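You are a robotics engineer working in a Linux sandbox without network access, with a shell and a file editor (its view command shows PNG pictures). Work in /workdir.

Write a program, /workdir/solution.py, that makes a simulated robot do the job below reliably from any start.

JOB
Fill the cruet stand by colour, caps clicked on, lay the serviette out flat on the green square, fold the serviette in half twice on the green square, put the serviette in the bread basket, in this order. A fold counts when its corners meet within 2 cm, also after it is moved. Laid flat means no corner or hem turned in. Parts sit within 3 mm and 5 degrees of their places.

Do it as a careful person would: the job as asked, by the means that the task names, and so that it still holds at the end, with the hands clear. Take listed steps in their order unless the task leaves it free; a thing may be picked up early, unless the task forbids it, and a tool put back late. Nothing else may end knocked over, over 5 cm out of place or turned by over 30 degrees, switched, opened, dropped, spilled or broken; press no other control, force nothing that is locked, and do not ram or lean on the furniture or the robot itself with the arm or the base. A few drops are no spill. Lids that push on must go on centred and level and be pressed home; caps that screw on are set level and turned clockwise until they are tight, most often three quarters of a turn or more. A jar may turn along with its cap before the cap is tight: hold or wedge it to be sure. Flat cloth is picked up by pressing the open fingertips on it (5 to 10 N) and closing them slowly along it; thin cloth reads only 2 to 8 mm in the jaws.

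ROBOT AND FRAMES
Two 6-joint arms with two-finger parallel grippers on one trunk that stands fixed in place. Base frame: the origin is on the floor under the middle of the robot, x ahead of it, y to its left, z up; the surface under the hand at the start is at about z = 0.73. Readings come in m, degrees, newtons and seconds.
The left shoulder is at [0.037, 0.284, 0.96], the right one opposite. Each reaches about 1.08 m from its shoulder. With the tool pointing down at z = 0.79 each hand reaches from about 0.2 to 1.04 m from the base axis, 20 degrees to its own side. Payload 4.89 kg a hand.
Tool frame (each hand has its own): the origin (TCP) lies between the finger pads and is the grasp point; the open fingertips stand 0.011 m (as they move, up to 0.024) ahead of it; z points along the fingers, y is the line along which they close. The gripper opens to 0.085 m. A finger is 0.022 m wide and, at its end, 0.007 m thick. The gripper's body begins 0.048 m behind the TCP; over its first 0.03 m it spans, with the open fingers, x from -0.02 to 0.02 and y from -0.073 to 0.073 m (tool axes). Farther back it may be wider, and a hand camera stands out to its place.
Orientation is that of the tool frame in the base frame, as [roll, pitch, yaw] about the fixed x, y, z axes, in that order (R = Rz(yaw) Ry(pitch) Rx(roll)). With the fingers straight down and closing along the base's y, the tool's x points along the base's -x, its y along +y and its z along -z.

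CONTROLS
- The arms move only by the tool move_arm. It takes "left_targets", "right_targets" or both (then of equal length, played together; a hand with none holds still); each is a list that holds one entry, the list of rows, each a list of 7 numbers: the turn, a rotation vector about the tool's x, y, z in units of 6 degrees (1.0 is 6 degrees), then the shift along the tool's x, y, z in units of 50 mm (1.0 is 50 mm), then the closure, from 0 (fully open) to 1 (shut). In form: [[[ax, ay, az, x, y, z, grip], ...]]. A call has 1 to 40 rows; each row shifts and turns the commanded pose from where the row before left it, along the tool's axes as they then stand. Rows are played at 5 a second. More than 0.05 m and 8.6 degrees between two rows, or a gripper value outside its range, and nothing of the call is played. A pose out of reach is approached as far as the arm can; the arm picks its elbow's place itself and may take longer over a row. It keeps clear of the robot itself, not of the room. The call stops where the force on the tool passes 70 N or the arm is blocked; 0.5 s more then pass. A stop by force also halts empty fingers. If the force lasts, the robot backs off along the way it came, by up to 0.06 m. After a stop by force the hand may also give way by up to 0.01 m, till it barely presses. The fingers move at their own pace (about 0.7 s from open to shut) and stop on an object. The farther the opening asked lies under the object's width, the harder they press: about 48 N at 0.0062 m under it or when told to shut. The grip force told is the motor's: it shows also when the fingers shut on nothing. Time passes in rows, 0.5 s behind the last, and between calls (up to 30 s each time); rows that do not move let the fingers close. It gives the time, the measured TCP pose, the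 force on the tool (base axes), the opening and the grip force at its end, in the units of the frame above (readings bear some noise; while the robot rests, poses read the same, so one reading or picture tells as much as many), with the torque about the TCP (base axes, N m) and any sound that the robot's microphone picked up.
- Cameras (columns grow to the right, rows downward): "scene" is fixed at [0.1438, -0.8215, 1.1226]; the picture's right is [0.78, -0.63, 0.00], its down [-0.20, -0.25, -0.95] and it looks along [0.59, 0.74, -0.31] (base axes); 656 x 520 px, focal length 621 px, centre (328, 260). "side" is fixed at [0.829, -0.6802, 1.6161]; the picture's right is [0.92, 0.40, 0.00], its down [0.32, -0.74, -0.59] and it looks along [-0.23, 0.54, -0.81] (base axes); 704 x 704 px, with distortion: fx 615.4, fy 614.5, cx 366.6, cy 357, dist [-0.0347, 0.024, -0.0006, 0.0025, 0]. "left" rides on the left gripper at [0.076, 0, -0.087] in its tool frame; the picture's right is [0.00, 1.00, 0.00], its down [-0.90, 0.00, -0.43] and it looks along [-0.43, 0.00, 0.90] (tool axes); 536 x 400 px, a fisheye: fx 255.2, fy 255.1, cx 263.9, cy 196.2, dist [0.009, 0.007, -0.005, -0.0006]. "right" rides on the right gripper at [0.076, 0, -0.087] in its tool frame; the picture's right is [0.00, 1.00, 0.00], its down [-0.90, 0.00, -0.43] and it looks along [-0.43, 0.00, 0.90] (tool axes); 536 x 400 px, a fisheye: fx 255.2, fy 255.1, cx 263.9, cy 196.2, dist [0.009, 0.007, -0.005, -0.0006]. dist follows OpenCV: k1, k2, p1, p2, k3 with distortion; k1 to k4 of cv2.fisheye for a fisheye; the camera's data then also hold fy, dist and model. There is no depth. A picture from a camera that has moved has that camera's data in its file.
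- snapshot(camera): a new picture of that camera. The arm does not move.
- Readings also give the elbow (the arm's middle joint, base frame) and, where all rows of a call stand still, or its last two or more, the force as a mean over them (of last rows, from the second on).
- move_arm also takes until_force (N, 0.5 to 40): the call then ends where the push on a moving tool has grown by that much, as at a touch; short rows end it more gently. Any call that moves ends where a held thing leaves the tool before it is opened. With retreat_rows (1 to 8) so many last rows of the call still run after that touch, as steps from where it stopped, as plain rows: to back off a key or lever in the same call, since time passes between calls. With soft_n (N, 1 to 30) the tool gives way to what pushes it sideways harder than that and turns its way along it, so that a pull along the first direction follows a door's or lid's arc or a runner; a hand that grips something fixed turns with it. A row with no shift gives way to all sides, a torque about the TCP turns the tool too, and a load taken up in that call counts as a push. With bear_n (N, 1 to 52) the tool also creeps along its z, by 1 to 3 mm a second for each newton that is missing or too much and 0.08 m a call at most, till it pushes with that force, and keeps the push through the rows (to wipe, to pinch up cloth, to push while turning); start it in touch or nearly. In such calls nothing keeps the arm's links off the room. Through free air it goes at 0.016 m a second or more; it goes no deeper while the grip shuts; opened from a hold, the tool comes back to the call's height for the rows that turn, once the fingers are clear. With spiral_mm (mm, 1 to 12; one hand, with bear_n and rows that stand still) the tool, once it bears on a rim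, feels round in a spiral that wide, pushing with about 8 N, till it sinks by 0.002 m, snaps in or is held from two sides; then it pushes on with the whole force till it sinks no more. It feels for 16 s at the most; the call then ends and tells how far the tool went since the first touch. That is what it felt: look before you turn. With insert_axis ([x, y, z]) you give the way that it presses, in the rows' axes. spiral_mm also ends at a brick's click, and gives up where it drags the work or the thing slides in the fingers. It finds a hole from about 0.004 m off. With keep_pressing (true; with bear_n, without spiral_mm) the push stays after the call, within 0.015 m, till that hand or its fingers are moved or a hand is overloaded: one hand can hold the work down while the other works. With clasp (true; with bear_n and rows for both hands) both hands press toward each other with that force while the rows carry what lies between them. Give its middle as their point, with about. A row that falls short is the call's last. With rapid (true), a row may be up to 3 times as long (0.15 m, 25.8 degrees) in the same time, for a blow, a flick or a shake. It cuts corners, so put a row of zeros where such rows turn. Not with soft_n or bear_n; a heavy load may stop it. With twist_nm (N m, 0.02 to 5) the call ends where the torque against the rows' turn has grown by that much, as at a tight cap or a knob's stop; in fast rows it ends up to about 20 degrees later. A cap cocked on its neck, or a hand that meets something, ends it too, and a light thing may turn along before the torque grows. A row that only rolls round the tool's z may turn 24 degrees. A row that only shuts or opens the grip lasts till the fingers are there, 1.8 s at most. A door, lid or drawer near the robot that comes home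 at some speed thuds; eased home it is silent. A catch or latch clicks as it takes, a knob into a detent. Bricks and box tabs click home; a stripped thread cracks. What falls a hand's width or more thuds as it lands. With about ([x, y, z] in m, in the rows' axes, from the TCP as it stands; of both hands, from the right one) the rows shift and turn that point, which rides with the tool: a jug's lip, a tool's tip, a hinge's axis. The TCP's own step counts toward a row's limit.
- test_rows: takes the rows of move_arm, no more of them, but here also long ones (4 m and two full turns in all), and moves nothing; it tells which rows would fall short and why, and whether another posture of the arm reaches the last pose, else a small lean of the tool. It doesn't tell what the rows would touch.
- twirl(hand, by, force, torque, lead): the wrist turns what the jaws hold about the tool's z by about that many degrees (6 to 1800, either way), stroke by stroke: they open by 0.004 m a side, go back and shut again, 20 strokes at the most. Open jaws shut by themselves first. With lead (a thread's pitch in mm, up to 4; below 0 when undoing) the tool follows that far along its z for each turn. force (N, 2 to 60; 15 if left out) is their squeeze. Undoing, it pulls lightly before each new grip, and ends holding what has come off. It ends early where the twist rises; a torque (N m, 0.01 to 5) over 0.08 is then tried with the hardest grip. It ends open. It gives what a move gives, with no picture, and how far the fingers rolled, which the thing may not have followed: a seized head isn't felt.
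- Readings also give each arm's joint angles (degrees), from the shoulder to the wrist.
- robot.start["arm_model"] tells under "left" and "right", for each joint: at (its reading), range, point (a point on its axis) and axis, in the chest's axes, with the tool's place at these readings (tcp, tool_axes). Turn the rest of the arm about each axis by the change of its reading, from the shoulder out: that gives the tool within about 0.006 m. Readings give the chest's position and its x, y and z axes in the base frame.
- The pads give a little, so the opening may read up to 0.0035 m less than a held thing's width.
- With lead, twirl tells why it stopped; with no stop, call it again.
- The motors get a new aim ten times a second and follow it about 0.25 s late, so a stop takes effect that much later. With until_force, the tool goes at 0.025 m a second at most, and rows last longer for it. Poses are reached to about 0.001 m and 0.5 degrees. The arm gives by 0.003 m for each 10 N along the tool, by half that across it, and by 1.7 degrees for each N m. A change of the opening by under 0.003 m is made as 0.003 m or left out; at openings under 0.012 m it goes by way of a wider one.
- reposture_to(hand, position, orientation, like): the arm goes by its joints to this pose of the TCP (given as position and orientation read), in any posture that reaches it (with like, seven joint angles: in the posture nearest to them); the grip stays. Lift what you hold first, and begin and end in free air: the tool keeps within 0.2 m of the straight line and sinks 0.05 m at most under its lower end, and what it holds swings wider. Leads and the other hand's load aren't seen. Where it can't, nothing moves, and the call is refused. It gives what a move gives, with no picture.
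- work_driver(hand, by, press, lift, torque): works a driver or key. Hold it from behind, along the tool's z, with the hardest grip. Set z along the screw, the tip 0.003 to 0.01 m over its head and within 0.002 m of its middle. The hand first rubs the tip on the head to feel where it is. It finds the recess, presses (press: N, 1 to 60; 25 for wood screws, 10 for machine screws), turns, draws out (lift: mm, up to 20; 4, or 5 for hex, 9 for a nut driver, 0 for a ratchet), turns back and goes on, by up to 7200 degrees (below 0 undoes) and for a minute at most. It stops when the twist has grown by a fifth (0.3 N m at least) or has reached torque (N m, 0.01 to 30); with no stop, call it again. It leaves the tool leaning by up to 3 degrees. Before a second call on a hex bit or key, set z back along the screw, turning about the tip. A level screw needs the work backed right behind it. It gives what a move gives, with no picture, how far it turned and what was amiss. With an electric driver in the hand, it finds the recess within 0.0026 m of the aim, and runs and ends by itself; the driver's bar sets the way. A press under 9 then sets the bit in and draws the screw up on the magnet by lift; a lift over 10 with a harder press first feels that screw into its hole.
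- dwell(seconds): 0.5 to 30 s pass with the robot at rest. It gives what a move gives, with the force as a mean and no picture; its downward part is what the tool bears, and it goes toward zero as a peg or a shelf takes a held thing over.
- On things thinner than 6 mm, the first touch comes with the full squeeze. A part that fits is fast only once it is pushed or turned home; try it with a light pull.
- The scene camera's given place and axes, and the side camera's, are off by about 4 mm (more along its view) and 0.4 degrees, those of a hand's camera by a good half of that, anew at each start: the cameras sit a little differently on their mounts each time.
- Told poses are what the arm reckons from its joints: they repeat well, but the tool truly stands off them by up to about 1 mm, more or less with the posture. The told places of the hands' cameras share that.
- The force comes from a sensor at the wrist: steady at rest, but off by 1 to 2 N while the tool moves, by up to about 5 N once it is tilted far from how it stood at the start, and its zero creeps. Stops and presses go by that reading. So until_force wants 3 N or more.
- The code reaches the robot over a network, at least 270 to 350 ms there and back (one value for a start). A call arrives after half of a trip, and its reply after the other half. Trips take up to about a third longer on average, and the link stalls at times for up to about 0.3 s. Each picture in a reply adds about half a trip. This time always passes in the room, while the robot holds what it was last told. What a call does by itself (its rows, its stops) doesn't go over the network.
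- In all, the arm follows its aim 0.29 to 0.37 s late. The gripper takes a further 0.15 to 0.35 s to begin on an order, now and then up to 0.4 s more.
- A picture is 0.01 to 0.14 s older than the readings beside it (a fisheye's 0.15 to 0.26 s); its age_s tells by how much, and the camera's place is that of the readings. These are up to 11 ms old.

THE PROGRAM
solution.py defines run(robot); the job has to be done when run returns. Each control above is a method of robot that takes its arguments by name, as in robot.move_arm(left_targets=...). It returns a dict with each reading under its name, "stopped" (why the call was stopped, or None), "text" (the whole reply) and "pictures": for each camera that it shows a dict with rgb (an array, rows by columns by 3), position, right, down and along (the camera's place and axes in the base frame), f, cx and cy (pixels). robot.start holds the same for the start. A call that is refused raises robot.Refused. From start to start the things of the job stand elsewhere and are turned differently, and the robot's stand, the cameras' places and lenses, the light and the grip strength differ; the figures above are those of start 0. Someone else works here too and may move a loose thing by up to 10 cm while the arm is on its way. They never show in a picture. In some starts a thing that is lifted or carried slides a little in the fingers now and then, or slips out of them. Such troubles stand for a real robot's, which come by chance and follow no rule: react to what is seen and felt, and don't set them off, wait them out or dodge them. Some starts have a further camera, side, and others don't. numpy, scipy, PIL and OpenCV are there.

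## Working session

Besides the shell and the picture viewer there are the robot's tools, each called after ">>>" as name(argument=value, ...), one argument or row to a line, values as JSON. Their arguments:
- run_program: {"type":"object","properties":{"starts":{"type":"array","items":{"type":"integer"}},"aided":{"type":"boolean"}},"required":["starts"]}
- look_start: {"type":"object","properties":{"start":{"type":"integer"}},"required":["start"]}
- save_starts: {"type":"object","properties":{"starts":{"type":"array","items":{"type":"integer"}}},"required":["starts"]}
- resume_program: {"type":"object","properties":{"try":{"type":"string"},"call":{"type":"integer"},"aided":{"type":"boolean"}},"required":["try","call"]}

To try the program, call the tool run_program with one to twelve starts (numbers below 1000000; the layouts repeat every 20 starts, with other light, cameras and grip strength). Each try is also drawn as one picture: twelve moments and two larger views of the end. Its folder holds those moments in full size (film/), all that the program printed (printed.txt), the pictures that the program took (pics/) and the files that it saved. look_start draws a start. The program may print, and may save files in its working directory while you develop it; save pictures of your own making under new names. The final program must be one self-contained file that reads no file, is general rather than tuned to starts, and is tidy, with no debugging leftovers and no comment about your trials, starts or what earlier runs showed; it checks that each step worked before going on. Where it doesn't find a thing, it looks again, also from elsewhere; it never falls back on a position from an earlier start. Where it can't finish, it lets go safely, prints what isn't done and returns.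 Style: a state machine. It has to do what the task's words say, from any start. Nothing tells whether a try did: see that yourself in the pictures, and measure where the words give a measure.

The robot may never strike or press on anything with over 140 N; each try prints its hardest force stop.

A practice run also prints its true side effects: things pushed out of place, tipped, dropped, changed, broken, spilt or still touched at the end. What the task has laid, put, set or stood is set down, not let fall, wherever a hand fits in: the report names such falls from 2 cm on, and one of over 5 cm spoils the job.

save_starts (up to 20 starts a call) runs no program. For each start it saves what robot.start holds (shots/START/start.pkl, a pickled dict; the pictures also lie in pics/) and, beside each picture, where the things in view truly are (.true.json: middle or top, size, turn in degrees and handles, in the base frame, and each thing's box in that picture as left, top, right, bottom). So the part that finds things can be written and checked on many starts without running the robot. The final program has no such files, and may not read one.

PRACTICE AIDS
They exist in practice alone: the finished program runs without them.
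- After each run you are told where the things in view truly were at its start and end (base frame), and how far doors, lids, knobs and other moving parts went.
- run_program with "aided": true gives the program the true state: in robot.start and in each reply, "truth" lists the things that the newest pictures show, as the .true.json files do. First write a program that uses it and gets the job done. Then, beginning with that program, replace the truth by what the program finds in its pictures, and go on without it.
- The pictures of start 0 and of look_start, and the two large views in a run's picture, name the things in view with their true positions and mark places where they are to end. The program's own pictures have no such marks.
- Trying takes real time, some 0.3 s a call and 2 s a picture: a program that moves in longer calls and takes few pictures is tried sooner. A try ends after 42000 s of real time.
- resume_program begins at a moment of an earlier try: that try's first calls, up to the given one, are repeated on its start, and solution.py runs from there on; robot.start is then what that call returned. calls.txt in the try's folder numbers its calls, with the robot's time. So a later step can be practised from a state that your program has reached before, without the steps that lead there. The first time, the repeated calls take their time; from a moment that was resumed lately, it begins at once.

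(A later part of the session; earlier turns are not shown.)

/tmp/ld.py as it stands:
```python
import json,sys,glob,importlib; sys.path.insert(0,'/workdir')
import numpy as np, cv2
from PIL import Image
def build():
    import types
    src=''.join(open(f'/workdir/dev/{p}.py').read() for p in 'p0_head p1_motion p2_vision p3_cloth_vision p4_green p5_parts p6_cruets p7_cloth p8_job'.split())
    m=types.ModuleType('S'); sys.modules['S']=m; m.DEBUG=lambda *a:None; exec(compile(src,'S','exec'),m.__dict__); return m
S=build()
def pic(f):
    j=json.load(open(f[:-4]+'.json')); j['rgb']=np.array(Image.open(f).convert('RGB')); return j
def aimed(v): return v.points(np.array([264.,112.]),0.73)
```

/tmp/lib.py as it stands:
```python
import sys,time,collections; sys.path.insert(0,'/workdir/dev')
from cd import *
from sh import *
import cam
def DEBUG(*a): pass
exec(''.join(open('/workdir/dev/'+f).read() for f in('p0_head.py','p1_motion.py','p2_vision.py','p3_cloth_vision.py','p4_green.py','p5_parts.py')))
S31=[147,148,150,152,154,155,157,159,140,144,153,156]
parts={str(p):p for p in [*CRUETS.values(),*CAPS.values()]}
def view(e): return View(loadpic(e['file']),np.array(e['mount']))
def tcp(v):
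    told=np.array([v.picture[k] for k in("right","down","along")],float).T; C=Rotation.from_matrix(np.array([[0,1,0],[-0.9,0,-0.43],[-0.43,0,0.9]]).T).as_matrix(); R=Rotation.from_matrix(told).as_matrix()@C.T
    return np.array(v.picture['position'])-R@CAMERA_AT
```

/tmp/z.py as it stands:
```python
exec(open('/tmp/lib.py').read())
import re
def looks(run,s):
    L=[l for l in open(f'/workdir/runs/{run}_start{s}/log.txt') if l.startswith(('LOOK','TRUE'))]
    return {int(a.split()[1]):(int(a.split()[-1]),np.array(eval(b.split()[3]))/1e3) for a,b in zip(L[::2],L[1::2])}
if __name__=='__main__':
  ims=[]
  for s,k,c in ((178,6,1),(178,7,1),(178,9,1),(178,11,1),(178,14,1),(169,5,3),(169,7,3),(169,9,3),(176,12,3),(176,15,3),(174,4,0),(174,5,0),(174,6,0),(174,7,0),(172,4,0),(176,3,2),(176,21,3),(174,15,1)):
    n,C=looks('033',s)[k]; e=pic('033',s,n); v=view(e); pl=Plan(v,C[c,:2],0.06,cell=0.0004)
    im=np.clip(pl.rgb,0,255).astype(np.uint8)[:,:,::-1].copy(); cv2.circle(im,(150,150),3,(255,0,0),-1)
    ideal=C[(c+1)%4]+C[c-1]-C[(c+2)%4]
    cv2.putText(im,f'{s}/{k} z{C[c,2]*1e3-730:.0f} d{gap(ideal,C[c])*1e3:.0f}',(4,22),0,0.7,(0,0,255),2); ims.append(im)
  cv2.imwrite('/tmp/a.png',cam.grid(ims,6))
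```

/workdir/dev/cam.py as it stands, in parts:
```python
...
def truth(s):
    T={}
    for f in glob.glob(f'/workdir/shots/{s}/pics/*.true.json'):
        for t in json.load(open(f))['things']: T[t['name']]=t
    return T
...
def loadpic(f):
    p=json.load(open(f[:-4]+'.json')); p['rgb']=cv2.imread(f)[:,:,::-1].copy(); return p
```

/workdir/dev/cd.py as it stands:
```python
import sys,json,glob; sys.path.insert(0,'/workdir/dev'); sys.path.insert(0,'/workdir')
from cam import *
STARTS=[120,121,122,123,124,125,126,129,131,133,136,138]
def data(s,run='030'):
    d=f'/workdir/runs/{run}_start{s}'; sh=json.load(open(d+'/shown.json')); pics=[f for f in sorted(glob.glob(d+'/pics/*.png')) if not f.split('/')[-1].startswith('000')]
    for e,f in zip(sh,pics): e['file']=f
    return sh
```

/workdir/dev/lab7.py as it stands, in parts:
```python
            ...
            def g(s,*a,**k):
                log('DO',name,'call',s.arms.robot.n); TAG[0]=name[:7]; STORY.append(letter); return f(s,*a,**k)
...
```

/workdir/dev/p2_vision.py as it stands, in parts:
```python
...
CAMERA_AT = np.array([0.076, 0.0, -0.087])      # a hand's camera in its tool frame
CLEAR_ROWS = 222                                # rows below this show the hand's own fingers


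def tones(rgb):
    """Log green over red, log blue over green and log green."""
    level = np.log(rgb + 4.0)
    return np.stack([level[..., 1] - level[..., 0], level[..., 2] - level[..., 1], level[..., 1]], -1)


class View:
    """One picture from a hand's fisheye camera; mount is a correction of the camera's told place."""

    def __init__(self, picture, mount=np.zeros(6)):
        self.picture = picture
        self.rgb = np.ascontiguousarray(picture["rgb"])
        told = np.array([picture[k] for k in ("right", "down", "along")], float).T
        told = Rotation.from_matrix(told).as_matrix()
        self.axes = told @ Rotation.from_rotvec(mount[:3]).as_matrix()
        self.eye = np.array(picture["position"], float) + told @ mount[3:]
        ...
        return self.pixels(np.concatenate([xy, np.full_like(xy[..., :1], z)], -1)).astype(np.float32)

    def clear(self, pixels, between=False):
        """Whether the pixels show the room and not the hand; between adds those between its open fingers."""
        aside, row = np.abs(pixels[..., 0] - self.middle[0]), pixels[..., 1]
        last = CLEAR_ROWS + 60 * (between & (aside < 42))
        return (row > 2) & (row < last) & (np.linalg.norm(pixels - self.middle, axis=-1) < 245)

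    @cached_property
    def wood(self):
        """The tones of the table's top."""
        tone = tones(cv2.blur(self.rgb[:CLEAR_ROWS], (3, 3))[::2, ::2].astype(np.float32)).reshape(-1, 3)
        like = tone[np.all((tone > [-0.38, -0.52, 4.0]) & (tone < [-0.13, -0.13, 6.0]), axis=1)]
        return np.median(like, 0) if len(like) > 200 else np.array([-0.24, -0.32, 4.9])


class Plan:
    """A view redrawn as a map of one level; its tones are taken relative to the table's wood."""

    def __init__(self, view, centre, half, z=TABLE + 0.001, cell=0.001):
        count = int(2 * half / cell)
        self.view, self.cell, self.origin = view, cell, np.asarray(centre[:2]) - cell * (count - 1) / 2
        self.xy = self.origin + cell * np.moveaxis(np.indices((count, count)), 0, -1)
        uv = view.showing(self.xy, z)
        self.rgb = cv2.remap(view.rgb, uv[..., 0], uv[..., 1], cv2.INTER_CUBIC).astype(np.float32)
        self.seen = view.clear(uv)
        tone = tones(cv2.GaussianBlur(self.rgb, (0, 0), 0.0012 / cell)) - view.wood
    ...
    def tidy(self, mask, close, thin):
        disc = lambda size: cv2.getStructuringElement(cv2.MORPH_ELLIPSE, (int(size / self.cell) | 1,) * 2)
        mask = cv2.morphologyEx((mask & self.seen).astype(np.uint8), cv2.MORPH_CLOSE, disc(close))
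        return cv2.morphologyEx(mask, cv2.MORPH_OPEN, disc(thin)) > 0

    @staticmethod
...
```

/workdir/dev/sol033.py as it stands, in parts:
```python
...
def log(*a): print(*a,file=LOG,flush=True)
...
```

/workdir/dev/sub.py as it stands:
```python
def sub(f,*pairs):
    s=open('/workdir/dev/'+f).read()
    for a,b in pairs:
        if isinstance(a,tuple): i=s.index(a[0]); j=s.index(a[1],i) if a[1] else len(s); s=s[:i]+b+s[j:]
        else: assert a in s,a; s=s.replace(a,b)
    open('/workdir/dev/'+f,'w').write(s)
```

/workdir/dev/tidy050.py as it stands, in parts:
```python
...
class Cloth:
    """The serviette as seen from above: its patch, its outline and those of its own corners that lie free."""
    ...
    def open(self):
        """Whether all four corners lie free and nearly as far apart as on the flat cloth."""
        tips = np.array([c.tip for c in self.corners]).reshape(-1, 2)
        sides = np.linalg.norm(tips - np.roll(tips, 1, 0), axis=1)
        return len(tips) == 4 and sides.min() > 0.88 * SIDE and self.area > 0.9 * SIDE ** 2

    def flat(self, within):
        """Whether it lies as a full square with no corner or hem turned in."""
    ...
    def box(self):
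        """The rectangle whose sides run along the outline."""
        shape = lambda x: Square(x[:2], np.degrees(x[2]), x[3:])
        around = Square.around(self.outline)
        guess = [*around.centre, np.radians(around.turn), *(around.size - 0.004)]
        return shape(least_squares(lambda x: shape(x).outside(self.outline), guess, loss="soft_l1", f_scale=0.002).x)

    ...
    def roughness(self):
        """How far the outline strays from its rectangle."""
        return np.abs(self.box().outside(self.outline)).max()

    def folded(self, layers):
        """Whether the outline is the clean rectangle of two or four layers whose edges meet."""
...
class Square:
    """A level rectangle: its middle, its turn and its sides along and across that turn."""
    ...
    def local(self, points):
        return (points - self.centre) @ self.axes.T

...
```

```bash
cd /workdir; cat /tmp/reg.py; echo -----; cat /tmp/stock.py; echo ----; nproc; grep -n "\.rgb" dev/p[0-8]_*.py | grep -v "p7_0\|p7_old"; grep -n DEBUG dev/p[0-8]_[a-z]*.py | grep -v p7_old | cut -c1-170
```

```text
exec(open('/tmp/z.py').read().split("if __name__")[0])
import glob
for run in sys.argv[1:]:
  for d in sorted(glob.glob(f'/workdir/runs/{run}_start*')):
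    s=int(d.split('start')[-1]); G=np.array(cam.truth(s%20)['green square']['top'][:2]); green=Square(G,0,(0.38,0.38))
    L=[l.split() for l in open(d+'/log.txt') if l.startswith('LOOK')]; LK=looks(run,s)
    for l in L:
        n,C=LK[int(l[1])]; v=view(pic(run,s,n)); pl=Plan(v,(C[:,:2].min(0)+C[:,:2].max(0))/2,0.32); cl=Cloth(pl,green.local(pl.xy)[...,0]>-0.23+0.006)
        if not cl.found: print(run,s,l[1],'NOT FOUND'); continue
        g=lambda k:l[l.index(k)+1]=='True'; A=[x for x in l if re.match(r'A\d',x)][0]; nc=int(l[l.index(A)+1])
        old=(nc,g('open'),g('flat'),g('f2'),g('f4')); new=(len(cl.corners),cl.open,cl.flat(0.008),cl.folded(2),cl.folded(4))
        if old!=new: print('DIFF',run,s,l[1],l[2],old,tuple(map(int,new)))
        D=np.linalg.norm(C[:,None]-C[None],axis=-1)
        if l[2] in('fold','turn_ha','into_ba'):
            b=cl.box(); o=b.outside(cl.outline); notch=[np.linalg.norm(cl.outline-b.point(*sg*b.size/2),axis=1).min() for sg in itertools.product((1,-1),repeat=2)]
            mis=D.max() if D.max()<0.1 else np.sort(D,1)[:,1].max()
            print('F',2 if b.size.max()>0.2 else 4,l[2],round(mis*1e3),run,s,l[1],'size',(np.sort(b.size)*1e3).round(),'off',round(o.min()*1e3),round(o.max()*1e3),'notch',np.sort(np.array(notch)*1e3).round()[::-1])
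        if cl.open and cl.flat(0.012):
            t,i=cl.squared(); sq=Square(i.mean(0),bearing(i[1]-i[0]),(SIDE,SIDE))
            print('Q',round(np.linalg.norm(t-i,axis=1).max()*1e3,1),round(sq.outside(cl.outline).min()*1e3,1),round(cl.area/SIDE**2,3),run,s,l[1],l[2],[round(D[k,k-1]*1e3) for k in range(4)],((C[:,2]-0.731)*1e3).round())
-----
exec(open('/tmp/lib.py').read())
exec(''.join(open('/workdir/dev/'+f).read() for f in('p6_cruets.py',)))
import glob,types
for run in sys.argv[1:]:
  for d in sorted(glob.glob(f'/workdir/runs/{run}_start*')):
    s=int(d.split('start')[-1]); sh=shown(run,s); G=np.array(cam.truth(s%20)['green square']['top'][:2]); green=Square(G,0,(0.38,0.38))
    for st,grp in itertools.groupby(sh,key=lambda e:e['state']):
        if st!='take_stock': continue
        grp=list(grp); T=grp[-1]['truth']; bk=cam.truth(s%20)['basket']['top'][:2]
        bench=types.SimpleNamespace(arms=None,eyes=None,green=green,basket=Square(bk,0,(0.2,0.2)),on_table=lambda p,m:green.local(p)[...,0]>-0.23+m)
        c=Cruets(bench); c.stand=Square(T['cruet stand']['centre'][:2],T['cruet stand']['yaw'],STAND)
        c.home={p:np.array(T[str(p)]['centre'][:2]) for p in PARTS if T[str(p)]['foot_top_z'][0]>0.735}
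        c.sights=[Sight(view(e)) for e in grp]; ok=c.count_parts()
        err=max([gap(xy,T[str(p)]['centre']) for p,xy in c.loose.items()],default=0)
        pl=Plan(c.sights[2].view,c.stand.centre+[-0.11,0.28],0.3,cell=0.002); cl=Cloth(pl,bench.on_table(pl.xy,0.006)); c.heap=cl.outline[::8]
        out=''
        for p in c.missing():
            if p not in c.loose:
                sh_=np.sort([x.painted(p.kind,c.spots,p.radius) for x in c.sights],0)[-2:].mean(0)
                for _ in range(4):
                    xy=c.spots[sh_.argmax()]; out+=f' {p} cand {sh_.max():.2f} d{gap(xy,T[str(p)]["centre"])*1e3:.0f};'; sh_[np.linalg.norm(c.spots-xy,axis=1)<0.05]=0
        print(run,s,grp[0]['n'],len(grp),ok,len(c.missing()),'err',round(err*1e3,1),'free',(c.free_spot(c.missing()[0])-c.stand.centre).round(2),out)
----
2
dev/p2_vision.py:18:        self.rgb = np.ascontiguousarray(picture["rgb"])
dev/p2_vision.py:58:        tone = tones(cv2.blur(self.rgb[:CLEAR_ROWS], (3, 3))[::2, ::2].astype(np.float32)).reshape(-1, 3)
dev/p2_vision.py:71:        self.rgb = cv2.remap(view.rgb, uv[..., 0], uv[..., 1], cv2.INTER_CUBIC).astype(np.float32)
dev/p2_vision.py:73:        tone = tones(cv2.GaussianBlur(self.rgb, (0, 0), 0.0012 / cell)) - view.wood
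dev/p4_green.py:53:                red = plan.sample(plan.rgb[..., 0], line)
dev/p5_parts.py:50:        tone = tones(cv2.GaussianBlur(view.rgb.astype(np.float32), (0, 0), 0.8)) - view.wood
dev/p5_parts.py:104:        contrast = sum(slope(np.float32(channel)) ** 2 for channel in np.moveaxis(self.view.rgb, -1, 0))
dev/p5_parts.py:117:        self.q = np.sum(np.abs(fit.fun) < 0.001) / len(self.outline(discs, xy, between)[0]), fit.x[2]  # DEBUG
dev/p5_parts.py:131:        DEBUG("lying", part, box.centre.round(3), round(box.turn), (box.size - size).round(4), np.sum(ends > 0.35), np.sum(ends < -0.35))
dev/p5_parts.py:157:    DEBUG("stand", round(best, 2))
dev/p5_parts.py:170:        DEBUG(part, len(spots), round(scores.max(), 2), len(fits), pair and round(gap(*pair) * 1e3, 1), [round(getattr(sight, "q", [0])[0], 2) for sig
dev/p6_cruets.py:60:        DEBUG("sightings", len(sightings))
dev/p6_cruets.py:137:        DEBUG("pre", part, grip.yaw, xy if xy is None else np.round((xy - grip.p[:2]) * 1e3, 1))
dev/p6_cruets.py:172:        DEBUG("carry", [round((pose.p[2] - TABLE - part.grip) * 1e3) for pose in poses])
dev/p6_cruets.py:180:        DEBUG("sits", xy if xy is None else np.round((xy - tcp[:2]) * 1e3, 1))
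dev/p6_cruets.py:207:        DEBUG("hover", part, seen if seen is None else np.round((seen - goal) * 1e3, 1))
dev/p6_cruets.py:214:        DEBUG("short", round(short * 1e3, 1), round(self.short_of(part, seat) * 1e3, 1))
dev/p6_cruets.py:221:            DEBUG(arms.heard(), round(self.short_of(part, seat) * 1e3, 1))
dev/p6_cruets.py:234:        DEBUG("proud", round(proud * 1e3, 1), arms.heard())
dev/p6_cruets.py:259:        DEBUG("doubtful", doubtful)
```

```bash
cd /workdir/dev; mkdir -p v050; cp p[0-8]_*.py v050/; python - <<'E'
from sub import sub
sub('p2_vision.py',
("""CLEAR_ROWS = 222                                # rows below this show the hand's own fingers
""","""CLEAR_ROWS = 222                                # rows below this show the hand's own fingers
GLARE = 245                                     # a colour this bright may be cut off
"""),
("""class View:
""",'''def wood_tones(rgb, brightest=np.inf):
    """The tones of the table's top in a picture."""
    colours = cv2.blur(rgb[:CLEAR_ROWS], (3, 3))[::2, ::2].reshape(-1, 3)
    tone = tones(colours[colours[:, 0] < brightest])
    like = tone[np.all((tone > [-0.42, -0.55, 4.0]) & (tone < [-0.1, -0.13, 6.5]), axis=1)]
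    return np.median(like, 0) if len(like) > 200 else np.array([-0.24, -0.32, 4.9])


def without_glare(rgb):
    """The picture with red and green put back where the wood is so bright that they are cut off."""
    wood, soft = wood_tones(rgb, GLARE), cv2.blur(rgb, (3, 3))
    green, blue, _ = np.moveaxis(tones(soft) - wood, -1, 0)
    cut = soft > GLARE
    like = (blue > -0.12) & (blue < np.where(cut[..., 1], 0.22, 0.12)) & (cut[..., 0] | (np.abs(green) < 0.1))
    like = cv2.morphologyEx(np.uint8(like), cv2.MORPH_OPEN, cv2.getStructuringElement(cv2.MORPH_ELLIPSE, (7, 7))) > 0
    rgb = rgb.copy()
    for channel, ratio in ((1, np.exp(-wood[1])), (0, np.exp(-wood[0]))):
        whole = np.maximum(rgb[..., channel], ratio * rgb[..., channel + 1])
        rgb[..., channel] = np.where(like & cut[..., channel], whole, rgb[..., channel])
    return rgb


class View:
'''),
("""        self.rgb = np.ascontiguousarray(picture["rgb"])
""",""),
(('''    @cached_property
    def wood(self):''','''

class Plan'''),'''    @cached_property
    def rgb(self):
        return without_glare(np.array(self.picture["rgb"], np.float32))

    @cached_property
    def wood(self):
        return wood_tones(self.rgb)
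'''),
("""cv2.INTER_CUBIC).astype(np.float32)""","cv2.INTER_CUBIC).clip(0)"))
sub('p5_parts.py',("view.rgb.astype(np.float32)","view.rgb"),("slope(np.float32(channel))","slope(channel)"))
E
cd ..; cat > /tmp/q.py <<'E'
from ld import *
fs=[f'runs/050_start223/pics/{n}_left.png' for n in (245,252,280,288,320,338,380,395)]
out=[]
for f in fs:
    v=S.View(pic(f)); xy=aimed(v); pl=S.Plan(v,xy,0.32); cl=S.Cloth(pl,pl.xy[...,0]>0.376)
    im=np.clip(pl.rgb*0.8,0,255).astype(np.uint8).copy(); e=cv2.morphologyEx(cl.mask.astype(np.uint8),cv2.MORPH_GRADIENT,np.ones((3,3)))>0; im[e]=(0,0,255); out.append(im)
    print(f[-12:],v.wood.round(2),cl.area,len(cl.corners),[round(c.match,2) for c in cl.wedges])
Image.fromarray(np.vstack([np.hstack(out[:4]),np.hstack(out[4:])])).resize((1920,960)).save('/tmp/a.png')
E
python /tmp/q.py
```

```text
245_left.png [-0.2  -0.37  5.4 ] 0.031111 1 [np.float64(0.8), np.float64(0.22)]
252_left.png [-0.22 -0.38  5.45] 0.029606999999999998 2 [np.float64(0.79), np.float64(0.53), np.float64(0.8), np.float64(0.14), np.float64(0.23)]
280_left.png [-0.22 -0.38  5.49] 0.028162999999999997 2 [np.float64(0.74), np.float64(0.77)]
288_left.png [-0.23 -0.39  5.4 ] 0.029729 0 [np.float64(0.65), np.float64(0.46), np.float64(0.67), np.float64(0.24)]
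320_left.png [-0.24 -0.4   5.42] 0.033784 2 [np.float64(0.85), np.float64(0.86), np.float64(0.34), np.float64(0.5), np.float64(0.59)]
338_left.png [-0.24 -0.39  5.4 ] 0.036164 2 [np.float64(0.89), np.float64(0.59), np.float64(0.9), np.float64(0.12)]
380_left.png [-0.24 -0.39  5.45] 0.057483 2 [np.float64(0.45), np.float64(0.91), np.float64(0.89)]
395_left.png [-0.24 -0.39  5.44] 0.084105 4 [np.float64(0.85), np.float64(0.82), np.float64(0.88), np.float64(0.91)]
```

View /tmp/a.png

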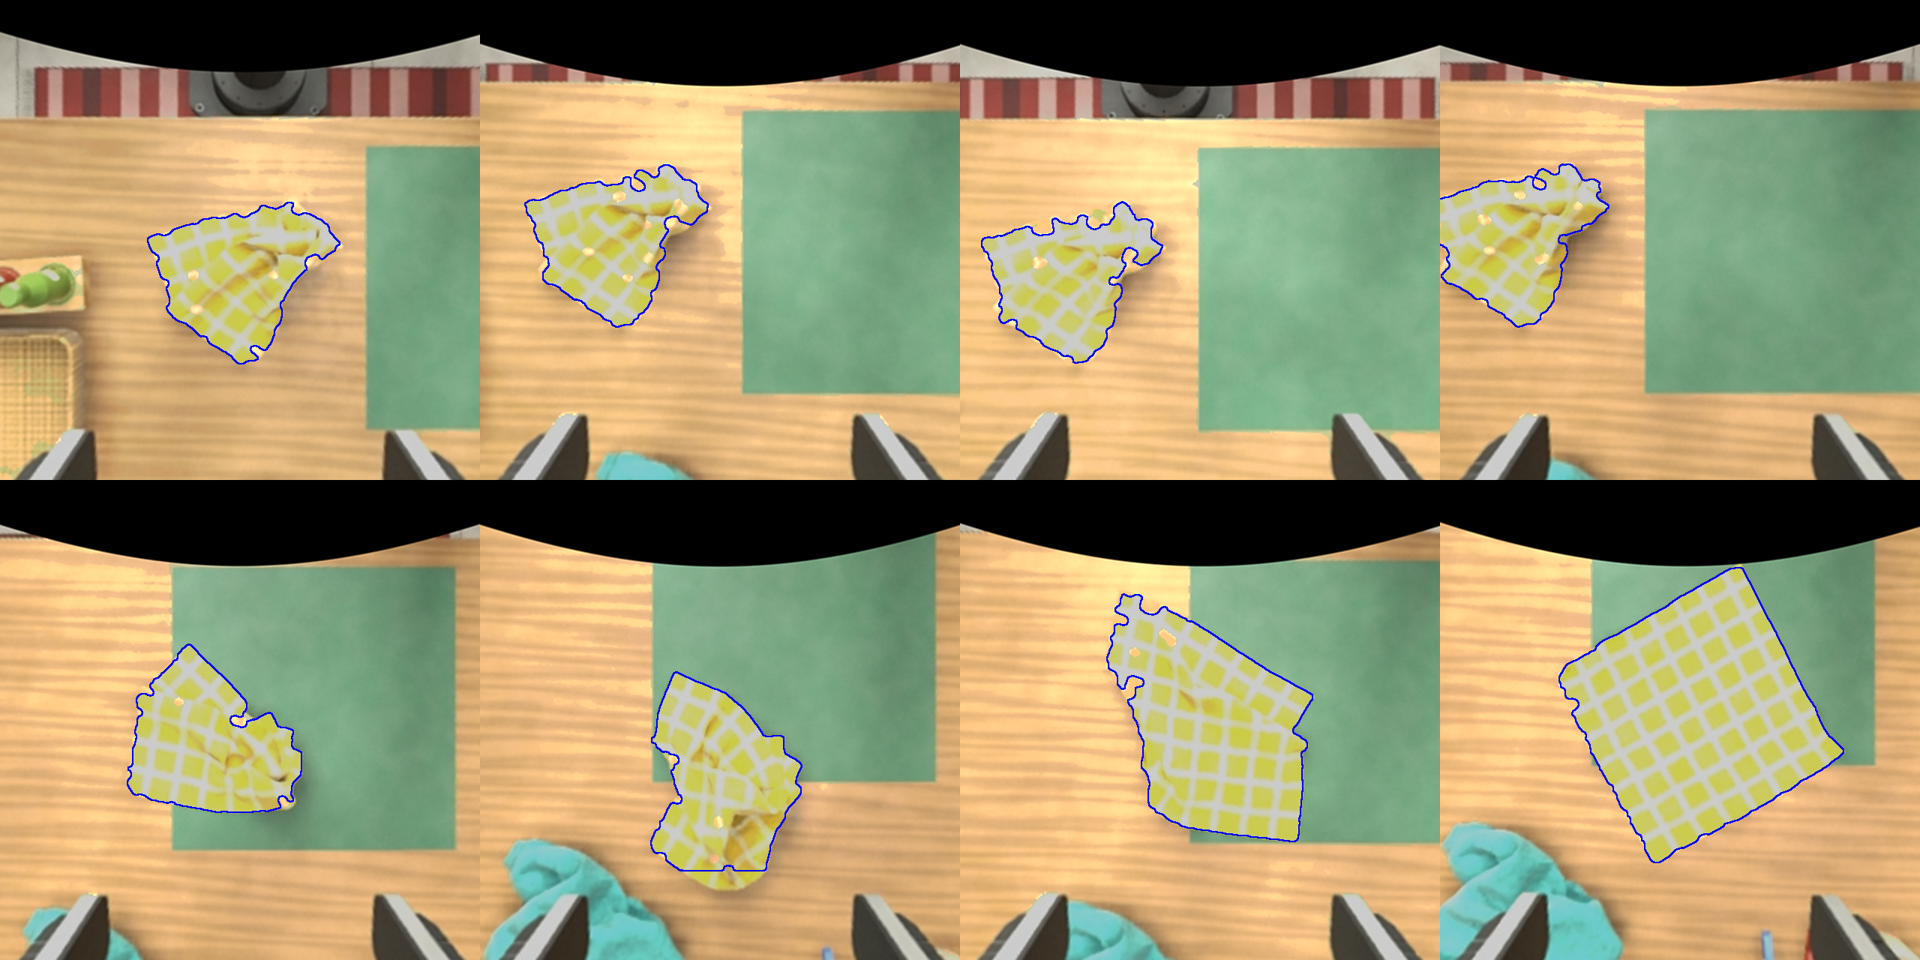

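```bash
cd /workdir/dev; python - <<'E'
from sub import sub
sub('p2_vision.py',
("""    like = cv2.morphologyEx(np.uint8(like), cv2.MORPH_OPEN, cv2.getStructuringElement(cv2.MORPH_ELLIPSE, (7, 7))) > 0
    rgb = rgb.copy()
""","""    labels, _ = ndimage.label(cv2.erode(np.uint8(like), disc(11)))
    like &= cv2.dilate(np.uint8((np.bincount(labels.ravel())[labels] > 300) & (labels > 0)), disc(15)) > 0
    rgb = rgb.copy()
"""),
("def wood_tones(",'''def disc(size):
    return cv2.getStructuringElement(cv2.MORPH_ELLIPSE, (int(size) | 1,) * 2)


def wood_tones('''),
("""        disc = lambda size: cv2.getStructuringElement(cv2.MORPH_ELLIPSE, (int(size / self.cell) | 1,) * 2)
        mask = cv2.morphologyEx((mask & self.seen).astype(np.uint8), cv2.MORPH_CLOSE, disc(close))
        return cv2.morphologyEx(mask, cv2.MORPH_OPEN, disc(thin)) > 0
""","""        mask = cv2.morphologyEx((mask & self.seen).astype(np.uint8), cv2.MORPH_CLOSE, disc(close / self.cell))
        return cv2.morphologyEx(mask, cv2.MORPH_OPEN, disc(thin / self.cell)) > 0
"""))
E
cd ..; python /tmp/q.py; cat /tmp/z.py | head -40; cat /tmp/lib.py
```

```text
245_left.png [-0.2  -0.37  5.39] 0.030768999999999998 0 [np.float64(0.45)]
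252_left.png [-0.22 -0.38  5.45] 0.029755 2 [np.float64(0.74), np.float64(0.79), np.float64(0.14), np.float64(0.16)]
280_left.png [-0.22 -0.38  5.49] 0.029189999999999997 1 [np.float64(0.69), np.float64(0.75)]
288_left.png [-0.23 -0.39  5.4 ] 0.029441 1 [np.float64(0.68), np.float64(0.49), np.float64(0.77), np.float64(0.22)]
320_left.png [-0.24 -0.4   5.42] 0.034270999999999996 2 [np.float64(0.83), np.float64(0.85), np.float64(0.69), np.float64(0.35)]
338_left.png [-0.24 -0.39  5.4 ] 0.036356 2 [np.float64(0.89), np.float64(0.88), np.float64(0.13)]
380_left.png [-0.24 -0.39  5.45] 0.057865 2 [np.float64(0.91), np.float64(0.89)]
395_left.png [-0.24 -0.39  5.44] 0.08376299999999999 4 [np.float64(0.85), np.float64(0.75), np.float64(0.88), np.float64(0.91)]
exec(open('/tmp/lib.py').read())
import re
def looks(run,s):
    L=[l for l in open(f'/workdir/runs/{run}_start{s}/log.txt') if l.startswith(('LOOK','TRUE'))]
    return {int(a.split()[1]):(int(a.split()[-1]),np.array(eval(b.split()[3]))/1e3) for a,b in zip(L[::2],L[1::2])}
if __name__=='__main__':
  ims=[]
  for s,k,c in ((178,6,1),(178,7,1),(178,9,1),(178,11,1),(178,14,1),(169,5,3),(169,7,3),(169,9,3),(176,12,3),(176,15,3),(174,4,0),(174,5,0),(174,6,0),(174,7,0),(172,4,0),(176,3,2),(176,21,3),(174,15,1)):
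    n,C=looks('033',s)[k]; e=pic('033',s,n); v=view(e); pl=Plan(v,C[c,:2],0.06,cell=0.0004)
    im=np.clip(pl.rgb,0,255).astype(np.uint8)[:,:,::-1].copy(); cv2.circle(im,(150,150),3,(255,0,0),-1)
    ideal=C[(c+1)%4]+C[c-1]-C[(c+2)%4]
    cv2.putText(im,f'{s}/{k} z{C[c,2]*1e3-730:.0f} d{gap(ideal,C[c])*1e3:.0f}',(4,22),0,0.7,(0,0,255),2); ims.append(im)
  cv2.imwrite('/tmp/a.png',cam.grid(ims,6))
import sys,time,collections; sys.path.insert(0,'/workdir/dev')
from cd import *
from sh import *
import cam
def DEBUG(*a): pass
exec(''.join(open('/workdir/dev/'+f).read() for f in('p0_head.py','p1_motion.py','p2_vision.py','p3_cloth_vision.py','p4_green.py','p5_parts.py')))
S31=[147,148,150,152,154,155,157,159,140,144,153,156]
parts={str(p):p for p in [*CRUETS.values(),*CAPS.values()]}
def view(e): return View(loadpic(e['file']),np.array(e['mount']))
def tcp(v):
    told=np.array([v.picture[k] for k in("right","down","along")],float).T; C=Rotation.from_matrix(np.array([[0,1,0],[-0.9,0,-0.43],[-0.43,0,0.9]]).T).as_matrix(); R=Rotation.from_matrix(told).as_matrix()@C.T
    return np.array(v.picture['position'])-R@CAMERA_AT
```

View /tmp/a.png

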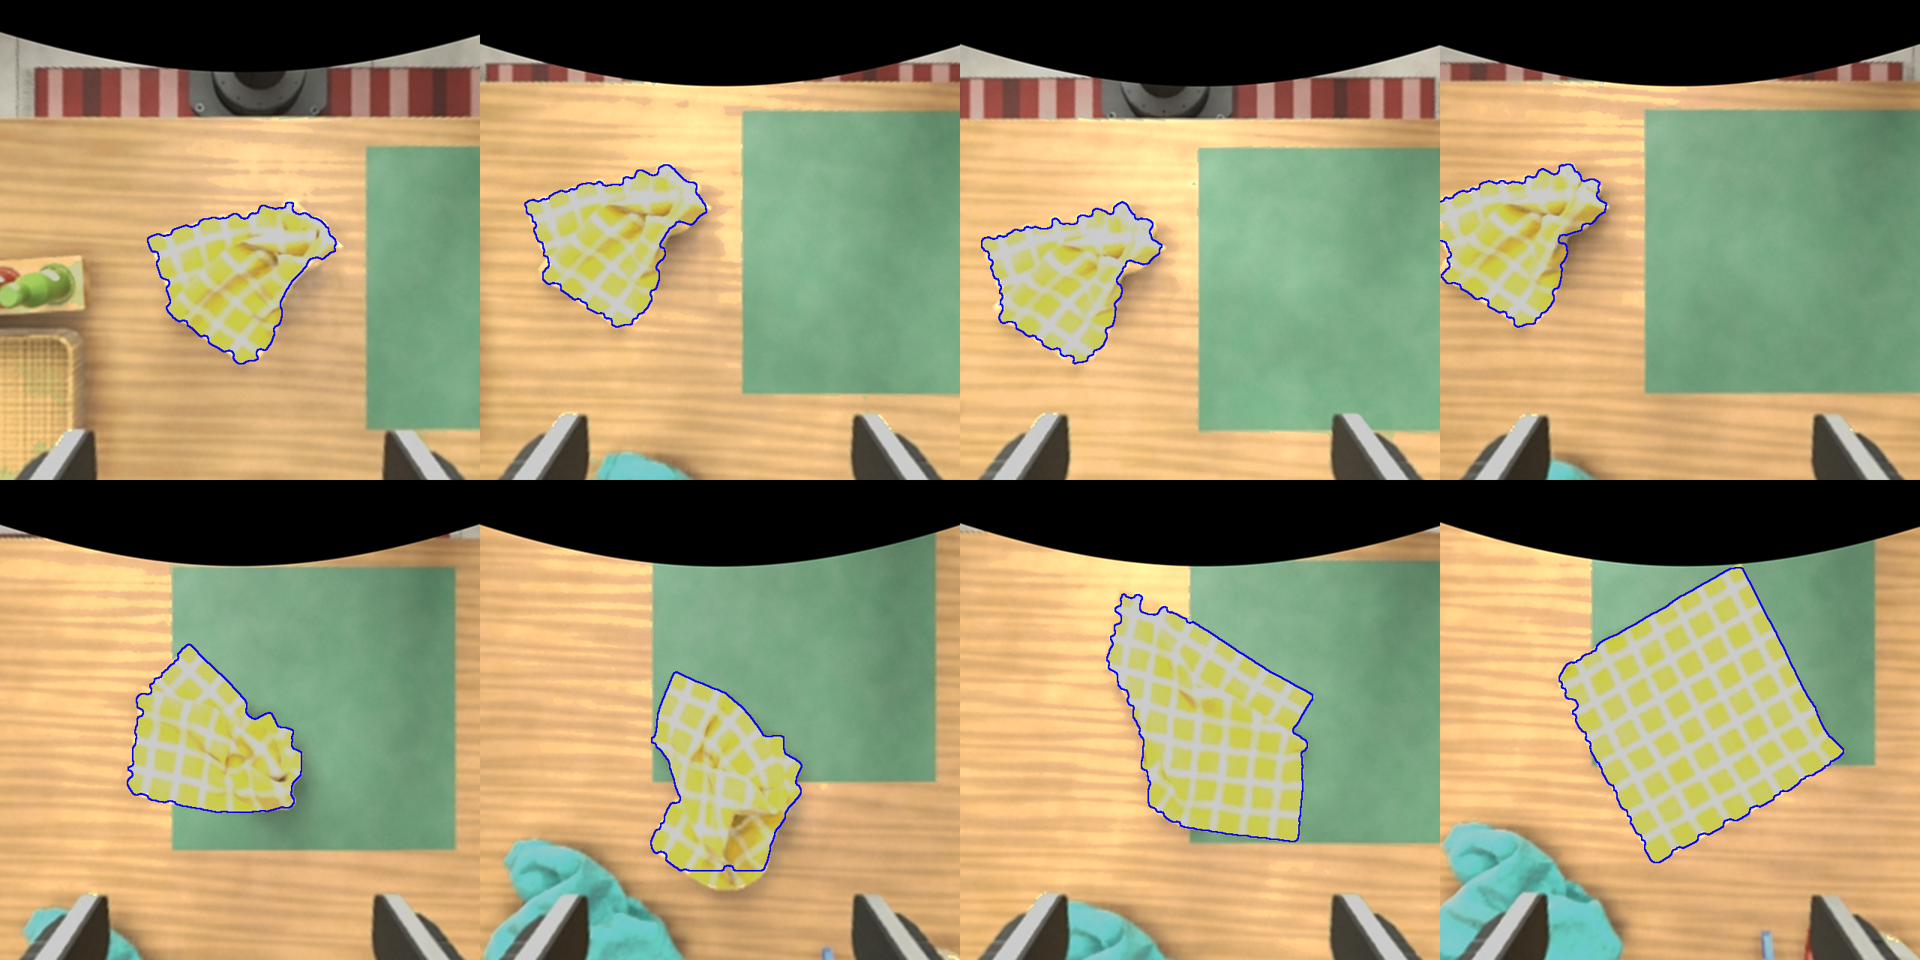

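```bash
cd /workdir; cat > /tmp/expo.py <<'E'
exec(open('/tmp/z.py').read().split("if __name__")[0])
import glob
DIL=int(sys.argv[1]); src=open('/workdir/dev/p2_vision.py').read(); exec(src.replace('disc(15)',f'disc({DIL})'))
def gained(e,level):
    p=dict(loadpic(e['file']))
    if level:
        r=np.float32(p['rgb']); k=np.exp(level-wood_tones(r)[2]); p['rgb']=np.uint8(np.clip(np.where(r>250,np.maximum(r*k,r if k>1 else 0),r*k),0,255))
    return View(p,np.array(e['mount']))
tot=collections.Counter()
for run in sys.argv[2:]:
  for d in sorted(glob.glob(f'/workdir/runs/{run}_start*')):
    s=int(d.split('start')[-1]); G=np.array(cam.truth(s%20)['green square']['top'][:2]); green=Square(G,0,(0.38,0.38))
    L=[l.split() for l in open(d+'/log.txt') if l.startswith('LOOK')]; LK=looks(run,s)
    for l in L[-14:]:
        n,C=LK[int(l[1])]; e=pic(run,s,n); g=lambda k:l[l.index(k)+1]=='True'; A=[x for x in l if re.match(r'A\d',x)][0]; nc=int(l[l.index(A)+1])
        old=(nc,g('open'),g('flat'),g('f2'),g('f4'))
        for level in (0,5.3,5.45,4.5):
            v=gained(e,level); pl=Plan(v,(C[:,:2].min(0)+C[:,:2].max(0))/2,0.32); cl=Cloth(pl,green.local(pl.xy)[...,0]>-0.23+0.006)
            if not cl.found: print(run,s,l[1],level,'NOT FOUND'); continue
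            new=(len(cl.corners),cl.open,cl.flat(0.008),cl.folded(2),cl.folded(4)); b=cl.box()
            if level==0: ref=(cl.area,b.size,cl.roughness()); da=cl.area/float(A[1:])-1
            else: da=cl.area/ref[0]-1
            tot[level,'n']+=1; tot[level,'corners']+=new[0]; tot[level,'oldc']+=nc
            bad=old[1:]!=new[1:] or abs(da)>0.04 or (ref[2]<0.014)!=(cl.roughness()<0.014)
            tot[level,'bad']+=bad
            if bad: print('DIFF',run,s,l[1],l[2],level,tuple(map(int,old)),tuple(map(int,new)),round(da,3),(np.sort(b.size)-np.sort(ref[1])).round(3),round(ref[2],3),round(cl.roughness(),3))
print(sorted(tot.items()))
E
(python /tmp/expo.py 11 048 > /tmp/x11.txt 2>&1 &) ; time python /tmp/expo.py 15 048 > /tmp/x15.txt 2>&1; sleep 5; cat /tmp/x11.txt; tail -1 /tmp/x15.txt
```

```text
048 202 5 5.45 NOT FOUND
048 202 6 5.45 NOT FOUND
048 202 7 5.45 NOT FOUND
048 202 8 5.45 NOT FOUND
048 202 9 5.45 NOT FOUND
048 202 10 5.45 NOT FOUND
048 202 11 5.3 NOT FOUND
048 202 11 5.45 NOT FOUND
DIFF 048 202 12 into_ba 5.3 (1, 0, 0, 0, 1) (1, 0, 0, 0, 0) 0.159 [0.002 0.022] 0.004 0.035
DIFF 048 202 12 into_ba 5.45 (1, 0, 0, 0, 1) (1, 0, 0, 0, 0) 0.154 [0.001 0.022] 0.004 0.032
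DIFF 048 204 22 into_ba 5.3 (2, 0, 0, 0, 1) (1, 0, 0, 0, 0) 0.094 [0.009 0.019] 0.004 0.037
DIFF 048 204 22 into_ba 5.45 (2, 0, 0, 0, 1) (1, 0, 0, 0, 0) 0.085 [0.012 0.018] 0.004 0.04
048 210 3 5.45 NOT FOUND
048 210 5 5.45 NOT FOUND
048 210 6 5.45 NOT FOUND
048 210 7 5.45 NOT FOUND
048 210 8 5.45 NOT FOUND
DIFF 048 213 5 lift_an 5.45 (4, 1, 0, 0, 0) (2, 0, 0, 0, 0) -0.015 [-0.003 -0.   ] 0.012 0.015
DIFF 048 213 9 turn_ha 5.45 (4, 0, 0, 1, 0) (4, 0, 0, 0, 0) 0.003 [-0.001  0.002] 0.004 0.016
DIFF 048 213 13 into_ba 5.3 (1, 0, 0, 0, 1) (3, 0, 0, 0, 0) 0.058 [0.001 0.006] 0.004 0.019
DIFF 048 213 13 into_ba 5.45 (1, 0, 0, 0, 1) (1, 0, 0, 0, 0) 0.102 [0.001 0.012] 0.004 0.028
DIFF 048 215 13 into_ba 5.45 (1, 0, 0, 0, 1) (1, 0, 0, 0, 0) 0.045 [0.003 0.001] 0.004 0.02
DIFF 048 216 17 spin 5.3 (4, 1, 0, 0, 0) (3, 0, 0, 0, 0) -0.002 [-0.  0.] 0.028 0.027
DIFF 048 216 17 spin 5.45 (4, 1, 0, 0, 0) (2, 0, 0, 0, 0) -0.012 [-0.004 -0.   ] 0.028 0.022
DIFF 048 216 19 spin 5.3 (4, 1, 0, 0, 0) (3, 0, 0, 0, 0) -0.003 [-0.    -0.001] 0.028 0.028
DIFF 048 216 19 spin 5.45 (4, 1, 0, 0, 0) (2, 0, 0, 0, 0) -0.009 [-0.003  0.   ] 0.028 0.058
DIFF 048 216 20 square_ 5.45 (4, 1, 0, 0, 0) (3, 0, 0, 0, 0) 0.001 [0. 0.] 0.025 0.025
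DIFF 048 216 20 square_ 4.5 (4, 1, 0, 0, 0) (3, 0, 0, 0, 0) 0.001 [0. 0.] 0.025 0.025
DIFF 048 216 22 strip 0 (3, 0, 0, 0, 0) (4, 1, 1, 0, 0) -0.008 [0. 0.] 0.005 0.005
DIFF 048 216 22 strip 5.3 (3, 0, 0, 0, 0) (2, 0, 0, 0, 0) 0.042 [0.    0.014] 0.005 0.087
DIFF 048 216 22 strip 5.45 (3, 0, 0, 0, 0) (2, 0, 0, 0, 0) 0.022 [-0.002  0.006] 0.005 0.097
DIFF 048 216 22 strip 4.5 (3, 0, 0, 0, 0) (4, 1, 1, 0, 0) 0.0 [0. 0.] 0.005 0.005
DIFF 048 216 23 strip 0 (3, 0, 0, 0, 0) (4, 1, 1, 0, 0) -0.01 [0. 0.] 0.004 0.004
DIFF 048 216 23 strip 5.3 (3, 0, 0, 0, 0) (3, 0, 0, 0, 0) 0.039 [0.    0.022] 0.004 0.081
DIFF 048 216 23 strip 5.45 (3, 0, 0, 0, 0) (2, 0, 0, 0, 0) 0.014 [-0.002  0.008] 0.004 0.097
DIFF 048 216 23 strip 4.5 (3, 0, 0, 0, 0) (4, 1, 1, 0, 0) 0.0 [ 0. -0.] 0.004 0.004
DIFF 048 216 24 strip 5.45 (4, 1, 1, 0, 0) (3, 0, 0, 0, 0) -0.024 [-0.002 -0.004] 0.005 0.015
DIFF 048 216 25 square_ 5.45 (4, 1, 1, 0, 0) (3, 0, 0, 0, 0) 0.001 [ 0. -0.] 0.005 0.005
DIFF 048 216 26 to_edge 5.45 (4, 1, 0, 0, 0) (3, 0, 0, 0, 0) 0.005 [-0.     0.001] 0.004 0.022
DIFF 048 216 28 turn_ha 5.3 (2, 0, 0, 1, 0) (2, 0, 0, 0, 0) 0.108 [0.    0.023] 0.005 0.051
DIFF 048 216 29 to_edge 5.45 (3, 0, 0, 0, 0) (1, 0, 0, 0, 0) 0.062 [ 0.005 -0.001] 0.004 0.077
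DIFF 048 217 9 lift_an 5.3 (4, 1, 0, 0, 0) (3, 0, 0, 0, 0) -0.001 [-0. -0.] 0.011 0.011
DIFF 048 217 9 lift_an 5.45 (4, 1, 0, 0, 0) (3, 0, 0, 0, 0) -0.004 [-0.001 -0.001] 0.011 0.011
DIFF 048 217 10 square_ 0 (3, 0, 0, 0, 0) (4, 1, 1, 0, 0) -0.002 [0. 0.] 0.006 0.006
DIFF 048 217 10 square_ 5.3 (3, 0, 0, 0, 0) (4, 1, 1, 0, 0) -0.001 [-0. -0.] 0.006 0.006
DIFF 048 217 10 square_ 5.45 (3, 0, 0, 0, 0) (4, 1, 1, 0, 0) -0.005 [-0.001 -0.001] 0.006 0.005
DIFF 048 217 10 square_ 4.5 (3, 0, 0, 0, 0) (4, 1, 1, 0, 0) 0.0 [0. 0.] 0.006 0.006
DIFF 048 217 11 spin 5.45 (4, 1, 1, 0, 0) (3, 0, 0, 0, 0) 0.041 [-0.003  0.034] 0.006 0.053
DIFF 048 217 15 turn_ha 5.3 (4, 0, 0, 1, 0) (4, 0, 0, 0, 0) 0.084 [-0.     0.018] 0.005 0.045
DIFF 048 217 16 to_edge 5.45 (2, 0, 0, 0, 0) (2, 0, 0, 0, 0) 0.073 [ 0.004 -0.   ] 0.004 0.08
DIFF 048 217 19 into_ba 5.3 (1, 0, 0, 0, 1) (1, 0, 0, 0, 0) 0.102 [0.005 0.015] 0.007 0.035
048 217 19 5.45 NOT FOUND
048 218 4 5.45 NOT FOUND
048 218 5 5.45 NOT FOUND
DIFF 048 218 6 strip 5.3 (4, 1, 0, 0, 0) (3, 0, 0, 0, 0) 0.02 [-0.     0.002] 0.011 0.021
048 218 6 5.45 NOT FOUND
DIFF 048 218 8 square_ 5.45 (4, 1, 1, 0, 0) (4, 1, 0, 0, 0) -0.002 [-0.    -0.001] 0.007 0.008
048 218 13 5.3 NOT FOUND
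048 218 15 5.3 NOT FOUND
048 218 16 5.45 NOT FOUND
DIFF 048 218 17 into_ba 5.3 (3, 0, 0, 0, 1) (2, 0, 0, 0, 0) 0.041 [0.002 0.002] 0.003 0.039
DIFF 048 218 17 into_ba 5.45 (3, 0, 0, 0, 1) (2, 0, 0, 0, 0) 0.084 [0.002 0.013] 0.003 0.032
DIFF 048 219 6 square_ 5.45 (4, 1, 1, 0, 0) (3, 0, 0, 0, 0) 0.004 [-0.001  0.001] 0.005 0.011
[((0, 'bad'), np.int64(3)), ((0, 'corners'), 347), ((0, 'n'), 130), ((0, 'oldc'), 345), ((4.5, 'bad'), np.int64(4)), ((4.5, 'corners'), 348), ((4.5, 'n'), 130), ((4.5, 'oldc'), 345), ((5.3, 'bad'), np.int64(14)), ((5.3, 'corners'), 326), ((5.3, 'n'), 127), ((5.3, 'oldc'), 340), ((5.45, 'bad'), np.int64(22)), ((5.45, 'corners'), 273), ((5.45, 'n'), 113), ((5.45, 'oldc'), 296)]
[((0, 'bad'), np.int64(3)), ((0, 'corners'), 348), ((0, 'n'), 130), ((0, 'oldc'), 345), ((4.5, 'bad'), np.int64(4)), ((4.5, 'corners'), 348), ((4.5, 'n'), 130), ((4.5, 'oldc'), 345), ((5.3, 'bad'), np.int64(16)), ((5.3, 'corners'), 322), ((5.3, 'n'), 127), ((5.3, 'oldc'), 340), ((5.45, 'bad'), np.int64(21)), ((5.45, 'corners'), 270), ((5.45, 'n'), 113), ((5.45, 'oldc'), 296)]
real	3m53.780s
user	2m27.612s
sys	0m10.479s
```

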